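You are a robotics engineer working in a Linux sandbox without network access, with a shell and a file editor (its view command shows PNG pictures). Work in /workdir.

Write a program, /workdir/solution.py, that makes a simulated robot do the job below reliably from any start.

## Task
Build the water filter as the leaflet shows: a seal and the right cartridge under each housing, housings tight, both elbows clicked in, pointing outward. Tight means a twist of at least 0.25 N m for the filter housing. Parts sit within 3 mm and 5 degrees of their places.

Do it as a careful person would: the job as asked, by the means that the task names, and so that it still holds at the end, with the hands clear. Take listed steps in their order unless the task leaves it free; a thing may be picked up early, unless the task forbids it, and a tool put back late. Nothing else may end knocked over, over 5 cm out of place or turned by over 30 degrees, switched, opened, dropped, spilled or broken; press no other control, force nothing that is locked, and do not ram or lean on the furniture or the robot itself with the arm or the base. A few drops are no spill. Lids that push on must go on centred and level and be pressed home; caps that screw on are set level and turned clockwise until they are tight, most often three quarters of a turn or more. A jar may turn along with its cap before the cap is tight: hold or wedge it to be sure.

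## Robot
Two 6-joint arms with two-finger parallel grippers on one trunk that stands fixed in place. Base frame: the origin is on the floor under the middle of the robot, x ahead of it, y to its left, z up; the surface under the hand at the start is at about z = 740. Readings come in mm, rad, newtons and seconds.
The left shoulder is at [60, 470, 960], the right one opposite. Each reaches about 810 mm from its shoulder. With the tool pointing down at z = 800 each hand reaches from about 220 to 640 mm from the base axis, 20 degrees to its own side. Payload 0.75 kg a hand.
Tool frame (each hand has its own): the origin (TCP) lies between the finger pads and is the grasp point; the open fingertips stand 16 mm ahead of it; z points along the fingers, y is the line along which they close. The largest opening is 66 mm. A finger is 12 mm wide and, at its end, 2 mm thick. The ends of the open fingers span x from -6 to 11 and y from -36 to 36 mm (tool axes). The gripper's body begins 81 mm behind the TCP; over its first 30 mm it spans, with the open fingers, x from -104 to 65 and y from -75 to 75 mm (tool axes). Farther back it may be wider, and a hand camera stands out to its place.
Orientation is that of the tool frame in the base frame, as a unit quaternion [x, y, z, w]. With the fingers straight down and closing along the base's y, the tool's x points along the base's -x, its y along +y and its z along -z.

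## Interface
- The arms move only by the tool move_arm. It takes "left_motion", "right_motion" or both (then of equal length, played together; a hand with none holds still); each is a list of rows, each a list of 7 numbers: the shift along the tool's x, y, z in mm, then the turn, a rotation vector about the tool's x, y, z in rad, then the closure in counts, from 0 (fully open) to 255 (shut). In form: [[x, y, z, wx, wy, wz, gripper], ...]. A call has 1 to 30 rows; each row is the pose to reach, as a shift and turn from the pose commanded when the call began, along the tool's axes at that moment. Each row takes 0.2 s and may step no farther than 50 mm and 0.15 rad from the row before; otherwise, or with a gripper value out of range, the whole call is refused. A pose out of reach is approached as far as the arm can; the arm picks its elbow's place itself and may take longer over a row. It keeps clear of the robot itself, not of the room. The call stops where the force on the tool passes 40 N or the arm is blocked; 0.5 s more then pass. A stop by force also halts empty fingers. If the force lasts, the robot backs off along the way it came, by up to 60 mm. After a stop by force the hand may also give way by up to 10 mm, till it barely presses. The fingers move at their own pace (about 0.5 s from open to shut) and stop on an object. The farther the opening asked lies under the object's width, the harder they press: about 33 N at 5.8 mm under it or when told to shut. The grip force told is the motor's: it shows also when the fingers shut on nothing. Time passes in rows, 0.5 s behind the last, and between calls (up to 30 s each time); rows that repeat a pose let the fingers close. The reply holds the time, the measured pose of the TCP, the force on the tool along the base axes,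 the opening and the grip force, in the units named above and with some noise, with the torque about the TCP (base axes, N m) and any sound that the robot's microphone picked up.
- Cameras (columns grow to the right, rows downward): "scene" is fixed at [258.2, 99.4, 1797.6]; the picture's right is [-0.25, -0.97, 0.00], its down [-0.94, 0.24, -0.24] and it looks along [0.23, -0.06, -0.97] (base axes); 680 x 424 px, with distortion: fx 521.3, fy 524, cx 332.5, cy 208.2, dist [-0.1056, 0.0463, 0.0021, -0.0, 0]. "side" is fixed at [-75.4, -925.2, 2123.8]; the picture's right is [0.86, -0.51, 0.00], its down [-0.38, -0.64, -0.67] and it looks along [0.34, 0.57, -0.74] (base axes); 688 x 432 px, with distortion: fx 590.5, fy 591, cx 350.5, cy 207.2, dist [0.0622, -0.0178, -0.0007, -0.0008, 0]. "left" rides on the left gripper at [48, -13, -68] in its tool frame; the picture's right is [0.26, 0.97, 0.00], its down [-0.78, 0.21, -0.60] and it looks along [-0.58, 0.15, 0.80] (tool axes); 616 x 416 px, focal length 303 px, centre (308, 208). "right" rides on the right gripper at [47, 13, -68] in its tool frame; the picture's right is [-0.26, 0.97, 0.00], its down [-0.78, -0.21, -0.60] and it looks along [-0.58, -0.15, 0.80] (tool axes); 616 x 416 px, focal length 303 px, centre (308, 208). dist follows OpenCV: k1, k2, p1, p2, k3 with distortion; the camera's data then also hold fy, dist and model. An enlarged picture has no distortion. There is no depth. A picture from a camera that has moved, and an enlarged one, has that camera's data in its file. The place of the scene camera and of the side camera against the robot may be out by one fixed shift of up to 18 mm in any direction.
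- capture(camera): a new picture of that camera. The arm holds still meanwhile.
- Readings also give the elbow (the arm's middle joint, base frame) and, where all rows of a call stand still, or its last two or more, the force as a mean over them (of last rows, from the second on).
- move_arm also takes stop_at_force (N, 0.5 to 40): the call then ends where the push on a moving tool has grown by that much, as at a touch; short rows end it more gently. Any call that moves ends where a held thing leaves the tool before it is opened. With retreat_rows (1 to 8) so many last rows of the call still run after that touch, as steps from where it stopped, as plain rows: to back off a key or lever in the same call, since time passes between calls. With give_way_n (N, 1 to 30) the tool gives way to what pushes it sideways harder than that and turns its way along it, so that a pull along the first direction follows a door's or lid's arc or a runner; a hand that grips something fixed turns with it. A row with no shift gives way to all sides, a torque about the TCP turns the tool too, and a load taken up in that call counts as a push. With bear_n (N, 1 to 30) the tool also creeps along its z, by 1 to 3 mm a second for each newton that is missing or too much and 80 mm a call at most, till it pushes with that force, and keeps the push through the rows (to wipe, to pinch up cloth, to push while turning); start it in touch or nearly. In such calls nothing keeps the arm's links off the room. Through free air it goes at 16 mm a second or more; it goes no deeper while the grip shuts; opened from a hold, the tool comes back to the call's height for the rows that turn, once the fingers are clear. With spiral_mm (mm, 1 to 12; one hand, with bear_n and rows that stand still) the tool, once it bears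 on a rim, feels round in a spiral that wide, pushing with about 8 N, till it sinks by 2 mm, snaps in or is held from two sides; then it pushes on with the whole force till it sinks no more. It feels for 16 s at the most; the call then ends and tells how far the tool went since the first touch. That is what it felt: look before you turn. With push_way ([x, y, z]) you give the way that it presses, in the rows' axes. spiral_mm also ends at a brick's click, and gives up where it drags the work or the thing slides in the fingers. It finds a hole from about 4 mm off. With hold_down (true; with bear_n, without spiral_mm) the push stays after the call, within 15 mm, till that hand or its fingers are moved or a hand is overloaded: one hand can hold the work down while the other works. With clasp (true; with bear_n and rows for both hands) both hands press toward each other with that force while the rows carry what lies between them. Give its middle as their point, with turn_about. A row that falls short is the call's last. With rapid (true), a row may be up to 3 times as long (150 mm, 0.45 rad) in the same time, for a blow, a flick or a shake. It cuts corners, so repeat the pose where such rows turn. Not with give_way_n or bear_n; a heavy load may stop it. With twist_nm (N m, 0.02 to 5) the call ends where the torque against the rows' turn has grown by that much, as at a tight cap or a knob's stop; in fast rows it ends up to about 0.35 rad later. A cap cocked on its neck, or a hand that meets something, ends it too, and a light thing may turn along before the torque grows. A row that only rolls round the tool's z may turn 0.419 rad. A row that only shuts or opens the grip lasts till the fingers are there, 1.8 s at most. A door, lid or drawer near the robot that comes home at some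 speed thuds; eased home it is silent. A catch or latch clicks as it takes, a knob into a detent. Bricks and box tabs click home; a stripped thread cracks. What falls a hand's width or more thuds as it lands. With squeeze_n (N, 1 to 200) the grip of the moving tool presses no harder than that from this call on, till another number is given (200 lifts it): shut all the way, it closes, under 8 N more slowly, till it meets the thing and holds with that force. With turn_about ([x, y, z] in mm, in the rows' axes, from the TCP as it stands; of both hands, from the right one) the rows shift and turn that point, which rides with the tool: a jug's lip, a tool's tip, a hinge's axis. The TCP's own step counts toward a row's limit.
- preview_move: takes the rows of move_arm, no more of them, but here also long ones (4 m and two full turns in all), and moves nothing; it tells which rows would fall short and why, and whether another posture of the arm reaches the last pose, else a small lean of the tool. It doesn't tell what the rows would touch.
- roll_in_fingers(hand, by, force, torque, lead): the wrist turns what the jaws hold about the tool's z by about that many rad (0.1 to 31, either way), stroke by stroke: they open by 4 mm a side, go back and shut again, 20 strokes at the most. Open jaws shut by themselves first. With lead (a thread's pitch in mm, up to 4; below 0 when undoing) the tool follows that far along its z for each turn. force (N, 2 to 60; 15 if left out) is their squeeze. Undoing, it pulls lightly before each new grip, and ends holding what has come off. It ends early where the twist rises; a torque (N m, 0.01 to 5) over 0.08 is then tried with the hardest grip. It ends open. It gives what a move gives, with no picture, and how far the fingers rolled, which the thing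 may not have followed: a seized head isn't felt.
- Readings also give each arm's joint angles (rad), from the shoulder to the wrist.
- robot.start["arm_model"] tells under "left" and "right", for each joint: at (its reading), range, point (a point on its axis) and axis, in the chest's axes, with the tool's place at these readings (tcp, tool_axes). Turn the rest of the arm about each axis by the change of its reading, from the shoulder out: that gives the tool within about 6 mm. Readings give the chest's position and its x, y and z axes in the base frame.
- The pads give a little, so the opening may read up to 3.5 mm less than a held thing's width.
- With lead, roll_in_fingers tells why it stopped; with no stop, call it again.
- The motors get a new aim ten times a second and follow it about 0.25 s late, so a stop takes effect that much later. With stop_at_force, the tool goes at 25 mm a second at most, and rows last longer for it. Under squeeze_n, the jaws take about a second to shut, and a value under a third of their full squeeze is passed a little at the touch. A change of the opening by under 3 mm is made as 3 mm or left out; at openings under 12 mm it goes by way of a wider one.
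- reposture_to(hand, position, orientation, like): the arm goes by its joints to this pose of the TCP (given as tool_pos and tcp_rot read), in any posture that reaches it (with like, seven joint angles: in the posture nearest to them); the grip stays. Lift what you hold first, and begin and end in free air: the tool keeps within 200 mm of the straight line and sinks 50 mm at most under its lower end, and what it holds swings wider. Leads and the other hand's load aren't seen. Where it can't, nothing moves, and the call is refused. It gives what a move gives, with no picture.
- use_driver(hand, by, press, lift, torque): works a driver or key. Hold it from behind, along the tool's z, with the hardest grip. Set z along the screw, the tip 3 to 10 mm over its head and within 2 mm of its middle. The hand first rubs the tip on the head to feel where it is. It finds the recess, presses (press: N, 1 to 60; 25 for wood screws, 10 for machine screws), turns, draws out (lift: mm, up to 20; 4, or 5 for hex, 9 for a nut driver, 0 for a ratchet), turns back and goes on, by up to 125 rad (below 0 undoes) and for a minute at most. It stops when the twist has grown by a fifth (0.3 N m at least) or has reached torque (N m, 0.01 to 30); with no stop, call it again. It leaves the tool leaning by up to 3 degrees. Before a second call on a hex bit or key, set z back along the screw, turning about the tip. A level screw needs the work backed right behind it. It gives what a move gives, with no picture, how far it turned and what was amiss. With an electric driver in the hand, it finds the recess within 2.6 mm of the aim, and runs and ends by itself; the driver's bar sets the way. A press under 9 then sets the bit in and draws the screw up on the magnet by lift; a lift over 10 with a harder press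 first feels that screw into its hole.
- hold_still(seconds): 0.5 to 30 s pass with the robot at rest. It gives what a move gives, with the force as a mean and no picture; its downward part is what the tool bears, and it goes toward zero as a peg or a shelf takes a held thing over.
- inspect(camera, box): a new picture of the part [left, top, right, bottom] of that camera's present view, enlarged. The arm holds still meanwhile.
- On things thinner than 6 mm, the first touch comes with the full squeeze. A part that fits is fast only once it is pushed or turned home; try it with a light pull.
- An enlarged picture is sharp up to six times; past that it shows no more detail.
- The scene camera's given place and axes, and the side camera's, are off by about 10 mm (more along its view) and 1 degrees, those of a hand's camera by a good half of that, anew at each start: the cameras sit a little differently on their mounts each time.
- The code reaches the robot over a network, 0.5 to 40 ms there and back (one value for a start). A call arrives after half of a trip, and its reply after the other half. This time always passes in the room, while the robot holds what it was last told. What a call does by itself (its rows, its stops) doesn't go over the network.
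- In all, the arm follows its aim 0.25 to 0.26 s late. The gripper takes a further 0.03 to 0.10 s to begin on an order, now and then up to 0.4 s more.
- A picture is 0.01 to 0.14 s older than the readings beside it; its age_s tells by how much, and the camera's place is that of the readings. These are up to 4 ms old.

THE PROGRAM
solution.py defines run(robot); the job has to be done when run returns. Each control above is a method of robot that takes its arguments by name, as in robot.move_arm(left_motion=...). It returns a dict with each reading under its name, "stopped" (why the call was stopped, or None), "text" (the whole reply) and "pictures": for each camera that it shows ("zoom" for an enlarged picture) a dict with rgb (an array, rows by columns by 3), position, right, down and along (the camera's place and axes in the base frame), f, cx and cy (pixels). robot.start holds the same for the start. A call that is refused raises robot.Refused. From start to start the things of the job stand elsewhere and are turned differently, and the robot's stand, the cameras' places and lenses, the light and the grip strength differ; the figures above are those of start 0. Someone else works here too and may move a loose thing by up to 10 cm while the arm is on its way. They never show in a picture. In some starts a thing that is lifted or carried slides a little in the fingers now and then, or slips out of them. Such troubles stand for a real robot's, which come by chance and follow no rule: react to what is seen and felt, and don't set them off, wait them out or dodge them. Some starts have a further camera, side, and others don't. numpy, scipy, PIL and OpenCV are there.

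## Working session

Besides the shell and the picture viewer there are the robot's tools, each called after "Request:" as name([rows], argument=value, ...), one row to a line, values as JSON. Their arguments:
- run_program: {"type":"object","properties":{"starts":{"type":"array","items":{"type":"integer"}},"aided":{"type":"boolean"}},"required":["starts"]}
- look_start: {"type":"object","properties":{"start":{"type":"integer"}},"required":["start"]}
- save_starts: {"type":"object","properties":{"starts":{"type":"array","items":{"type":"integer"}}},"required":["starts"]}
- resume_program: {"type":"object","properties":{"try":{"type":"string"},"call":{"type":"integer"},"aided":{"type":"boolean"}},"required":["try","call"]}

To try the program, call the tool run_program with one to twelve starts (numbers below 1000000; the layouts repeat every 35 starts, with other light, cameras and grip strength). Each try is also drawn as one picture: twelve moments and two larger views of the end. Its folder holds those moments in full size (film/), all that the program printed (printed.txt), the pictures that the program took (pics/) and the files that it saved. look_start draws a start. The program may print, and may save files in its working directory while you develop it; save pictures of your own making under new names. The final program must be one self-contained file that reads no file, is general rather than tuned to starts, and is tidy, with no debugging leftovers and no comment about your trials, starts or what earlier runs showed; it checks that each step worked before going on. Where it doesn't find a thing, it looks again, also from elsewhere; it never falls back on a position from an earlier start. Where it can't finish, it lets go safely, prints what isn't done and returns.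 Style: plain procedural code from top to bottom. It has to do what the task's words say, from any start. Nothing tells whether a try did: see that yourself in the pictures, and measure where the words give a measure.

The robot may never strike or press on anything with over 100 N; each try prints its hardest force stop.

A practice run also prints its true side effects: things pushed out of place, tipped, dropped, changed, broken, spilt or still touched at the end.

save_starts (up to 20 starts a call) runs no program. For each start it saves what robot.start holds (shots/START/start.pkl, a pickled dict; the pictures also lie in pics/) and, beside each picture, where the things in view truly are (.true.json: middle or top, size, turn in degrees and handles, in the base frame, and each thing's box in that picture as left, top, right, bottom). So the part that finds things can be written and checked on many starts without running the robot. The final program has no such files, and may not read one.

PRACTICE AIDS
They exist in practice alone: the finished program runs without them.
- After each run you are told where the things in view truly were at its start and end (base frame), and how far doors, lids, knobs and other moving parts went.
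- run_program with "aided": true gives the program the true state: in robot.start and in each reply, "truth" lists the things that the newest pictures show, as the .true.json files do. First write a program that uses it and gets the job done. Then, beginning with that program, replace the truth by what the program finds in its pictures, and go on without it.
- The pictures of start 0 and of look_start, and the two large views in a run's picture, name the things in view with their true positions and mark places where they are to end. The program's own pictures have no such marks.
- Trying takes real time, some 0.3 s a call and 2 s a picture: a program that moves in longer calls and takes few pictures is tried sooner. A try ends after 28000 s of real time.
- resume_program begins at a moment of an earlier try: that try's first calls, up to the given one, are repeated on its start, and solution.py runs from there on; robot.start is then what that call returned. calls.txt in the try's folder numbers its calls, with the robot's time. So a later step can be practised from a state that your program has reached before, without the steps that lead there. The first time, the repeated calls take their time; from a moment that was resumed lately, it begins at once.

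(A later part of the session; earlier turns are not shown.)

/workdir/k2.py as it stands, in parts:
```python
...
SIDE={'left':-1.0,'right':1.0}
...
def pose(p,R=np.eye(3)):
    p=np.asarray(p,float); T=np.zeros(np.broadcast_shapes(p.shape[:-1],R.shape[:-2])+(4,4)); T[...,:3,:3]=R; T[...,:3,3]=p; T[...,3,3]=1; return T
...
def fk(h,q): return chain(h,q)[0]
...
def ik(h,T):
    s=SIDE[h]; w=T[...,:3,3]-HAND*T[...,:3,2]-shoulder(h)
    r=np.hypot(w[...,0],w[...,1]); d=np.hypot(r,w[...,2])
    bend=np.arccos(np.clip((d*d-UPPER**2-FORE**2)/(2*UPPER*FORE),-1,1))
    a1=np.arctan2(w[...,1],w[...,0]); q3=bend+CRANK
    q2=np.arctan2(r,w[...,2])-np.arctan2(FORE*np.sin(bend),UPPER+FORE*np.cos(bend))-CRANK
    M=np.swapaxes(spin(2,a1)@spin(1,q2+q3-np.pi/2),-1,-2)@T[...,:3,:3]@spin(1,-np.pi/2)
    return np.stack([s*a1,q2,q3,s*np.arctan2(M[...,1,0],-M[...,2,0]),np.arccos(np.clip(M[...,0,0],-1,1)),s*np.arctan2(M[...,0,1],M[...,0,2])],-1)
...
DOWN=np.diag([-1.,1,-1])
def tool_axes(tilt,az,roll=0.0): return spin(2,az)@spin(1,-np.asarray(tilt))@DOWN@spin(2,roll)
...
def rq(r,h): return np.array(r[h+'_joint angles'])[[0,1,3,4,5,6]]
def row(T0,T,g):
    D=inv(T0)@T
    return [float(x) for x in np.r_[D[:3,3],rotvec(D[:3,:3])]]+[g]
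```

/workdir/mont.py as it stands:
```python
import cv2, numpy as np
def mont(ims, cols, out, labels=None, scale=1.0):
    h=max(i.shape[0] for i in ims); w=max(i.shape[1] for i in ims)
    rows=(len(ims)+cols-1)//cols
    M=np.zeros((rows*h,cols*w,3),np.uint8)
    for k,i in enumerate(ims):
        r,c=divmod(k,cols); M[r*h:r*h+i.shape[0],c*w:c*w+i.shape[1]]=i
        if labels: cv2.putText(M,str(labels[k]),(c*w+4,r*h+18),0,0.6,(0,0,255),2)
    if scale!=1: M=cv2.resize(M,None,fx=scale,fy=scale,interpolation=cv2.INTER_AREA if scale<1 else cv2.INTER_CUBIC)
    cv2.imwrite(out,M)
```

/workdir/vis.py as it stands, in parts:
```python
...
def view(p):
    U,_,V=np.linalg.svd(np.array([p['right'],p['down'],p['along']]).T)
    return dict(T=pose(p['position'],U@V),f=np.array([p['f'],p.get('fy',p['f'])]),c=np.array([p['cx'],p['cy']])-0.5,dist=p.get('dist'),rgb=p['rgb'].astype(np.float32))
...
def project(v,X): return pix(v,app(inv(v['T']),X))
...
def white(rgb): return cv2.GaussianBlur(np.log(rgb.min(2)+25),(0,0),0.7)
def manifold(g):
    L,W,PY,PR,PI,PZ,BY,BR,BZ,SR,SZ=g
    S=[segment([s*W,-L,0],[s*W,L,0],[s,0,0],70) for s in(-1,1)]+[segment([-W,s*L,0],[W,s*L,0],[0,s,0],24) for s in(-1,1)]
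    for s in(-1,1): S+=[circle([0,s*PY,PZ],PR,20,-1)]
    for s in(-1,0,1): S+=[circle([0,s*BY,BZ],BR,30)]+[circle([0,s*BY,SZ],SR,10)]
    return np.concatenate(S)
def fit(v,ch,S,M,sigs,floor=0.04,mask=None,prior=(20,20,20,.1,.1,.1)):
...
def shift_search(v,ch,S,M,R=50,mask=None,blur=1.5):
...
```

```bash
cd /workdir; cat > solution.py <<'E'
import sys,os; sys.path.insert(0,'/workdir')
from k2 import *
np.set_printoptions(precision=2,suppress=True,linewidth=200)
def run(robot):
    last=robot.start; log=[]
    qc={h:ik(h,pose(np.array(last[h+'_tool_pos'])+[0,0,8],DOWN)) for h in SIDE}
    def go(h,T,g=0,hold=3):
        nonlocal last
        q=ik(h,T); assert np.abs(fk(h,q)-T).max()<0.1 and q[4]>0.25,(q,T)
        n=int(np.abs(q-qc[h]).max()/0.06)+1; qs=[qc[h]+(q-qc[h])*k/n for k in range(n+1)]
        for i in range(0,n,16):
            rows=[row(fk(h,qs[i]),fk(h,x),g) for x in qs[i+1:i+17]]
            last=robot.move_arm(**{h+'_motion':rows+[rows[-1]]*(hold if i+16>=n else 0)})
            assert not last['stopped'],last['stopped']
        qc[h]=q; print(h,q,1000*(rq(last,h)-q),last[h+'_gripper_width'])
    def cap(c,tag):
        p=list(robot.capture(camera=c)['pictures'].values())[0]; log.append((tag,c,p,last)); return p
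    def zoom(c,p,X,mm,tag):
        d=np.array(X,float)-p['position']; z=d@p['along']; u=np.array([p['cx']+p['f']*(d@p['right'])/z,p['cy']+p['f']*(d@p['down'])/z]); w=mm*p['f']/z
        H,W=p['rgb'].shape[:2]; u=np.clip(u,[w,w*.66],[W-w,H-w*.66])
        log.append((tag,c,robot.inspect(camera=c,box=[int(u[0]-w),int(u[1]-w*.66),int(u[0]+w),int(u[1]+w*.66)])['pictures']['zoom'],last))
    go('left',pose([330,640,1050],tool_axes(0,.3)))
    sc=robot.start['pictures']['scene']
    go('right',pose([330,-230,930],tool_axes(0.5,1.0)))
    p=cap('right','a')
    zoom('right',p,[475,-287,749],45,'red'); zoom('right',p,[454,-206,749],45,'blue'); zoom('right',p,[481,-146,777],30,'port'); zoom('right',p,[480,-83,790],45,'boss')
    go('right',pose([350,-150,870],tool_axes(0.45,0.6)))
    p=cap('right','b'); zoom('right',p,[481,-146,777],30,'port'); zoom('right',p,[480,-83,790],45,'boss');zoom('right',p,[585,20,769],65,'mouth')
    go('right',pose([450,-330,950],tool_axes(0.2,0.3)))
    p=cap('right','c'); zoom('right',p,[590,-307,760],65,'ring')
    go('right',pose([400,-200,1050],tool_axes(0.2,0.3)))
    for g in (0,64,128,192,255):
        go('right',pose([400,-200,1050],tool_axes(0.2,0.3)),g,6); cap('right','fing%d'%g)
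    for roll in (0,np.pi/2):
      go('right',pose([380,-20,1150],tool_axes(np.pi/2,np.pi/2+.15,roll)))
      zoom('scene',sc,[395,-110,1150],200,'grip'); zoom('scene',sc,[385,-50,1150],90,'grip')
    go('right',pose([330,-640,1050],tool_axes(0,-.3)))
    for X,mm in (([566,261,830],90),([584,397,769],120),([462,309,810],60),([345,411,810],60),([754,63,873],300),([585,73,769],110),([625,-300,750],150),([465,-246,749],75),([480,0,776],200)):
        zoom('scene',sc,X,mm,'sz'); 
    sd=robot.start['pictures']['side']
    for X,mm in (([566,261,811],130),([462,309,790],100),([754,63,873],330),([480,0,776],200),([625,-300,750],150)): zoom('side',sd,X,mm,'side')
    pickle.dump(log,open('log.pkl','wb'))
E
```

```text
(no output)
```

Request:
run_program(starts=[0])

```text
start 0: the program ran to its end; ended at 59 s after 54 calls; force stops 0; side effects: none; picture: runs/008_start0/film.png
truly, at the start (base frame, mm): seal ring middle [608.0, -218.0, 760.0], turned -101.0 degrees; sediment cartridge middle [345.0, 411.0, 791.0], turned 98.0 degrees; seal ring middle [590.0, -307.0, 760.0], turned -101.0 degrees; carbon cartridge middle [299.0, 122.0, 791.0], turned 134.0 degrees; seal ring middle [661.0, -274.0, 760.0], turned -101.0 degrees; softener cartridge middle [462.0, 309.0, 791.0], turned 166.0 degrees; filter housing middle [585.0, 73.0, 769.0], turned 110.0 degrees; filter housing middle [566.0, 261.0, 811.0], turned -72.0 degrees; filter housing middle [584.0, 397.0, 769.0], turned -106.0 degrees; red elbow middle [475.0, -287.0, 749.0], turned -68.0 degrees; blue elbow middle [454.0, -206.0, 750.0], turned 124.0 degrees; parts board middle [625.0, -300.0, 750.0], turned -101.0 degrees; leaflet middle [754.0, 63.0, 873.0], turned -88.0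 degrees
truly, at the end (base frame, mm): seal ring middle [608.0, -218.0, 760.0], turned -101.0 degrees; sediment cartridge middle [345.0, 411.0, 791.0], turned 98.0 degrees; seal ring middle [590.0, -307.0, 760.0], turned -101.0 degrees; carbon cartridge middle [299.0, 122.0, 791.0], turned 134.0 degrees; seal ring middle [661.0, -274.0, 760.0], turned -101.0 degrees; softener cartridge middle [462.0, 309.0, 791.0], turned 166.0 degrees; filter housing middle [585.0, 73.0, 769.0], turned 110.0 degrees; filter housing middle [566.0, 261.0, 811.0], turned -72.0 degrees; filter housing middle [584.0, 397.0, 769.0], turned -106.0 degrees; red elbow middle [475.0, -287.0, 749.0], turned -68.0 degrees; blue elbow middle [454.0, -206.0, 750.0], turned 124.0 degrees
left [-0.56 -0.13  1.75 -0.    1.52 -0.26] [  9.92  24.28 -10.73   2.     7.86   6.92] 66.0
right [ 0.63 -0.14  2.28  0.33  0.56 -0.61] [-9.84 19.72  2.51  4.07  0.57 -3.66] 66.0
right [ 0.89  0.2   2.07 -0.29  0.46  0.52] [ -2.6    4.68  12.24   4.86   5.26 -11.5 ] 66.0
right [ 0.35  0.12  1.81 -0.01  1.01  0.05] [ 1.63 29.14 13.28  2.56 -0.28 -7.52] 66.0
right [ 0.71  0.13  1.46 -0.08  1.37  0.42] [ -4.36  19.6   18.8    5.35  -5.59 -15.87] 66.0
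right [ 0.71  0.13  1.46 -0.08  1.37  0.42] [ -4.36  19.6   16.8    5.35  -5.59 -15.87] 66.0
right [ 0.71  0.13  1.46 -0.08  1.37  0.42] [-4.36 19.6  16.8  -1.65 -5.59 -5.87] 48.9
right [ 0.71  0.13  1.46 -0.08  1.37  0.42] [-4.36 19.6  14.8  -1.65 -3.59 -3.87] 33.0
right [ 0.71  0.13  1.46 -0.08  1.37  0.42] [-4.36 18.6  13.8  -1.65 -3.59 -3.87] 16.1
right [ 0.71  0.13  1.46 -0.08  1.37  0.42] [-2.36 18.6  13.8  -1.65 -3.59 -3.87] 0.0
right [ 0.63  0.29  1.55  1.71  1.11 -1.87] [ 6.83  2.32  9.76 -6.21 -0.47  0.88] 65.8
right [ 0.63  0.29  1.55  1.71  1.11 -0.3 ] [ 2.83 11.32  9.76 -8.21  4.53 -7.92] 65.8
right [-0.56 -0.13  1.75 -0.    1.52 -0.26] [ 4.92 22.28  1.27  7.   -1.14 -7.08] 65.8
```

```bash
cd /workdir; python3 -c "
from mont import *
import pickle
L=pickle.load(open('runs/008_start0/log.pkl','rb'))
print([(i,l[0]) for i,l in enumerate(L)])
I=[l[2]['rgb'][:,:,::-1] for l in L]
mont([I[i] for i in (1,2,3,4,6,7,8,10,14)],3,'v/a.png')
mont([I[i] for i in (16,17,18,19)],2,'v/b.png')
"
```

```text
[(0, 'a'), (1, 'red'), (2, 'blue'), (3, 'port'), (4, 'boss'), (5, 'b'), (6, 'port'), (7, 'boss'), (8, 'mouth'), (9, 'c'), (10, 'ring'), (11, 'fing0'), (12, 'fing64'), (13, 'fing128'), (14, 'fing192'), (15, 'fing255'), (16, 'grip'), (17, 'grip'), (18, 'grip'), (19, 'grip'), (20, 'sz'), (21, 'sz'), (22, 'sz'), (23, 'sz'), (24, 'sz'), (25, 'sz'), (26, 'sz'), (27, 'sz'), (28, 'sz'), (29, 'side'), (30, 'side'), (31, 'side'), (32, 'side'), (33, 'side')]
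```

View /workdir/v/a.png

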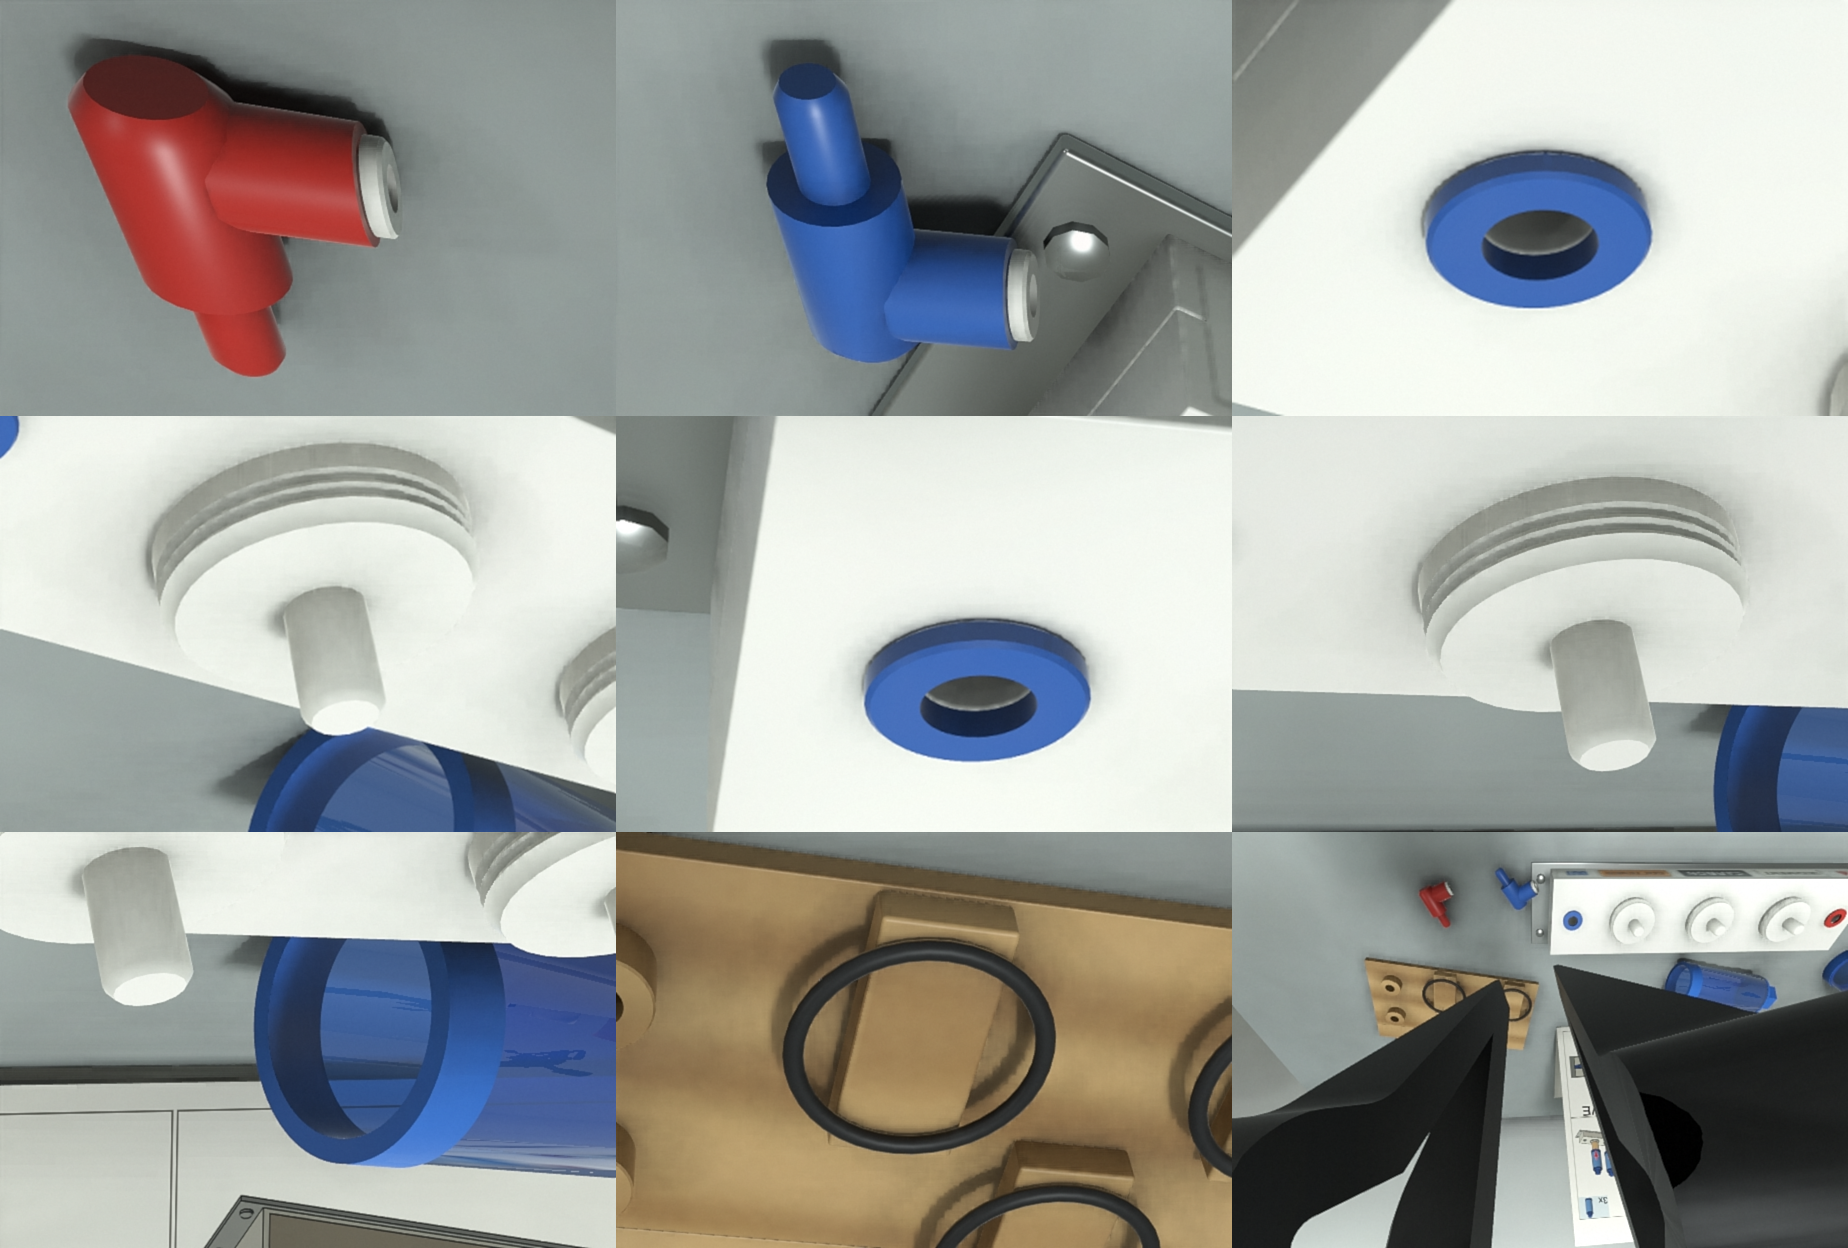

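View /workdir/v/b.png

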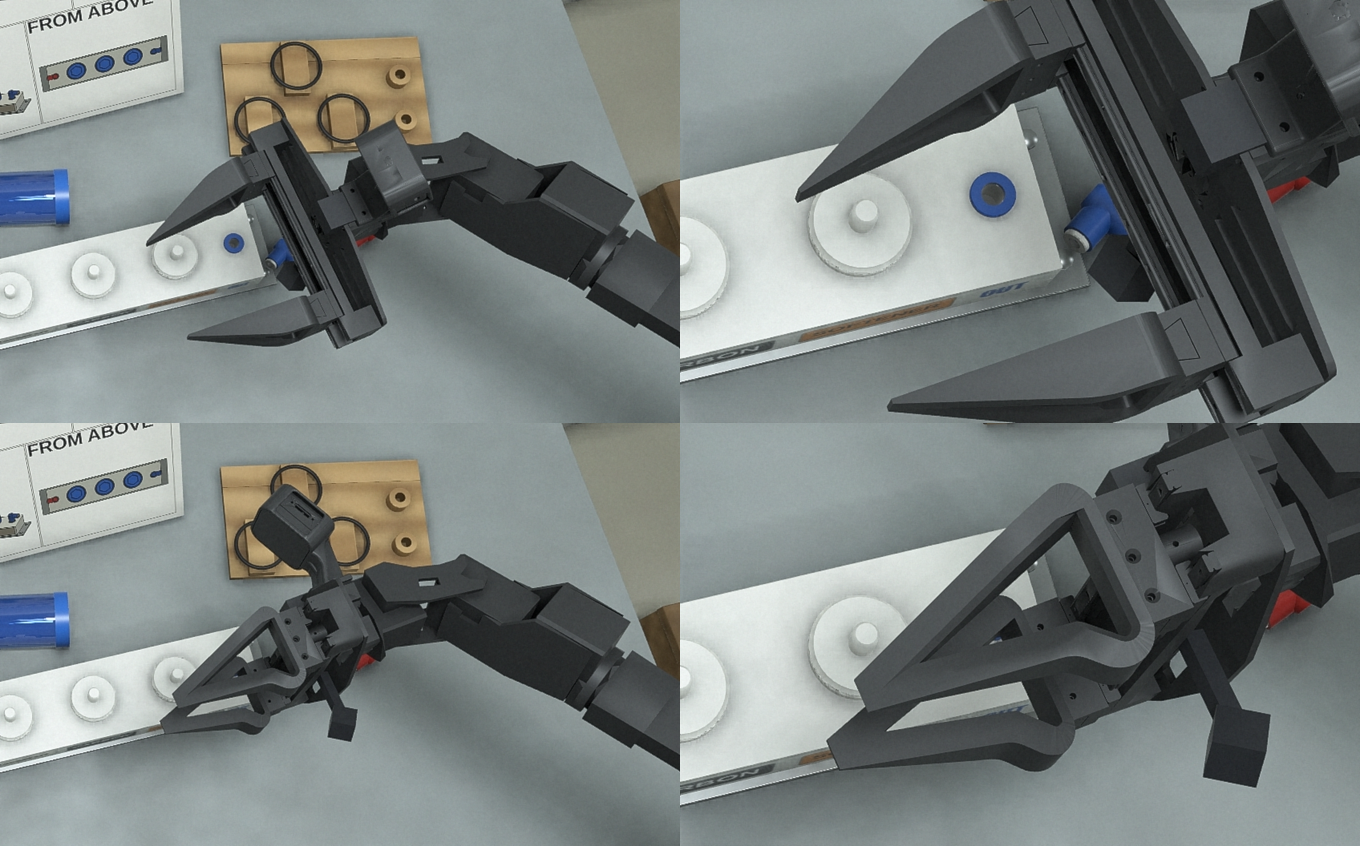

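```bash
cd /workdir; mkdir -p src; cat > src/10_geom.py <<'E'
"""Builds the water filter: seals, cartridges, housings and elbows, in the leaflet's order.

Lengths are in mm, angles in rad, poses are 4 x 4 matrices in the base frame. The fixed
manifold serves as the target against which the arms and the cameras are calibrated.
"""
from types import SimpleNamespace as Record

import cv2
import numpy as np
from scipy.spatial.transform import Rotation

# ---------------------------------------------------------------- geometry

UP = np.array([0.0, 0.0, 1.0])


def norm(v):
    return np.linalg.norm(v, axis=-1)


def unit(v):
    v = np.asarray(v, float)
    return v / (norm(v)[..., None] + 1e-12)


def wrap(angle, period=2 * np.pi):
    return (angle + period / 2) % period - period / 2


def rot(vector):
    return cv2.Rodrigues(np.array(vector, float))[0]


def rotvec(R):
    return Rotation.from_matrix(R).as_rotvec()


def spin(axis, angle):
    """Turn(s) about the x (0), y (1) or z (2) axis."""
    angle = np.asarray(angle, float)
    R = np.zeros(angle.shape + (3, 3))
    i, j = (axis + 1) % 3, (axis + 2) % 3
    R[..., axis, axis] = 1
    R[..., i, i] = R[..., j, j] = np.cos(angle)
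    R[..., j, i] = np.sin(angle)
    R[..., i, j] = -np.sin(angle)
    return R


def pose(place=(0, 0, 0), R=np.eye(3)):
    place = np.asarray(place, float)
    T = np.zeros(np.broadcast_shapes(place.shape[:-1], R.shape[:-2]) + (4, 4))
    T[..., :3, :3], T[..., :3, 3], T[..., 3, 3] = R, place, 1
    return T


def inv(T):
    return np.linalg.inv(T)


def twist(x):
    return pose(x[:3], rot(x[3:]))


def untwist(T):
    return np.r_[T[:3, 3], rotvec(T[:3, :3])]


def apply(T, points):
    points = np.asarray(points, float)
    if T.ndim == 2:
        return points @ T[:3, :3].T + T[:3, 3]
    return points @ np.swapaxes(T[..., :3, :3], -1, -2) + T[..., None, :3, 3]


def shifted(T, step):
    T = T.copy()
    T[..., :3, 3] += step
    return T


def turned(T, R, centre):
    """T turned by R about a point."""
    return pose(centre - R @ centre, R) @ T


def align(a, b):
    """The smallest turn that takes direction a to direction b."""
    axis = np.cross(unit(a), unit(b))
    return rot(unit(axis) * np.arctan2(norm(axis), unit(a) @ unit(b)))


def heading(v):
    return np.arctan2(v[..., 1], v[..., 0])


def lean(T):
    """Angle of a pose's z axis from the vertical."""
    return np.arccos(np.clip(T[..., 2, 2], -1, 1))


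def circle(radius, z, n=32):
    a = np.arange(n) * 2 * np.pi / n
    return np.stack([radius * np.cos(a), radius * np.sin(a), np.full(n, float(z))], 1)


def lathe(*profile, n=32):
    """Corner points of a convex body of revolution; the profile lists (radius, z)."""
    return np.concatenate([circle(r, z, n) for r, z in profile])


def cuboid(low, high):
    return np.array([[x, y, z] for x in (low[0], high[0]) for y in (low[1], high[1])
                     for z in (low[2], high[2])], float)
E
cat > dv.py <<'E'
import sys; sys.path.insert(0,'/workdir')
exec(open('/workdir/src/10_geom.py').read())
import pickle
from mont import mont
np.set_printoptions(precision=2,suppress=True,linewidth=200)
E
cat > t9.py <<'E'
from dv import *
import vis
from scipy.optimize import least_squares
L=pickle.load(open('runs/008_start0/log.pkl','rb'))
V=[vis.view(l[2]) for l in L]
g=np.array([170,40.1,148,10.35,5,1.4,85,21.5,12.2,4.95,30.])
Man=pose([479.3,1.6,776],rot([0,0,-0.0007]))
S=vis.manifold(g)
def cal(k,R):
    v=V[k]; ch=vis.white(v['rgb']); mask=cv2.dilate((v['rgb'].max(2)<62).astype(np.float32),np.ones((7,7)))
    M,sc=vis.shift_search(v,ch,S,inv(v['T'])@Man,mask=mask,R=R)
    M,i=vis.fit(v,ch,S,M,[12,10,8,6,4,3,2,1.5,1.2,1.2],mask=mask,prior=(40,40,40,.1,.1,.1))
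    T=Man@inv(M); print(k,untwist(inv(v['T'])@T)*[1,1,1,57,57,57],(np.abs(i['r'])<1).mean()); return T
for k,js,R in((28,list(range(16,29)),100),(32,range(29,34),100),(0,range(0,5),50),(5,range(5,9),50),(9,(9,10),50),(11,range(11,16),50)):
    T=cal(k,R)
    for j in js: V[j]['T']=T
pickle.dump((V,Man),open('v8.pkl','wb'))
I=[]
for k in (20,21,22,23,29,30,25,27,31):
    v=V[k]; im=np.ascontiguousarray(v['rgb'][:,:,::-1]).astype(np.uint8)
    for X in ([566,261,882],[566,261,740],[462,309,842],[462,309,740],[345,411,842],[584,397,769],[585,73,769],[475,-287,749],[454,-206,750]):
        u=vis.project(v,np.array(X,float)); cv2.drawMarker(im,tuple(int(round(x)) for x in u),(0,255,0),0,12,1)
    I.append(im)
mont(I,3,'v/a.png')
E
python3 t9.py
```

```text
28 [  1.84   2.61 -13.55   0.74   0.62  -0.77] 0.9942528735632183
32 [-12.97  -9.85 -19.23   0.04   0.27   0.01] 0.8878504672897196
0 [ 2.78  1.67  6.59  0.16 -1.09  3.57] 0.871875
5 [-0.04  1.07  6.82  1.33 -1.53  3.15] 0.900497512437811
9 [ 3.39 -0.33  4.66  0.78 -0.35  3.12] 0.95
11 [1.42 1.12 6.95 1.99 0.32 2.57] 0.9813432835820896
```

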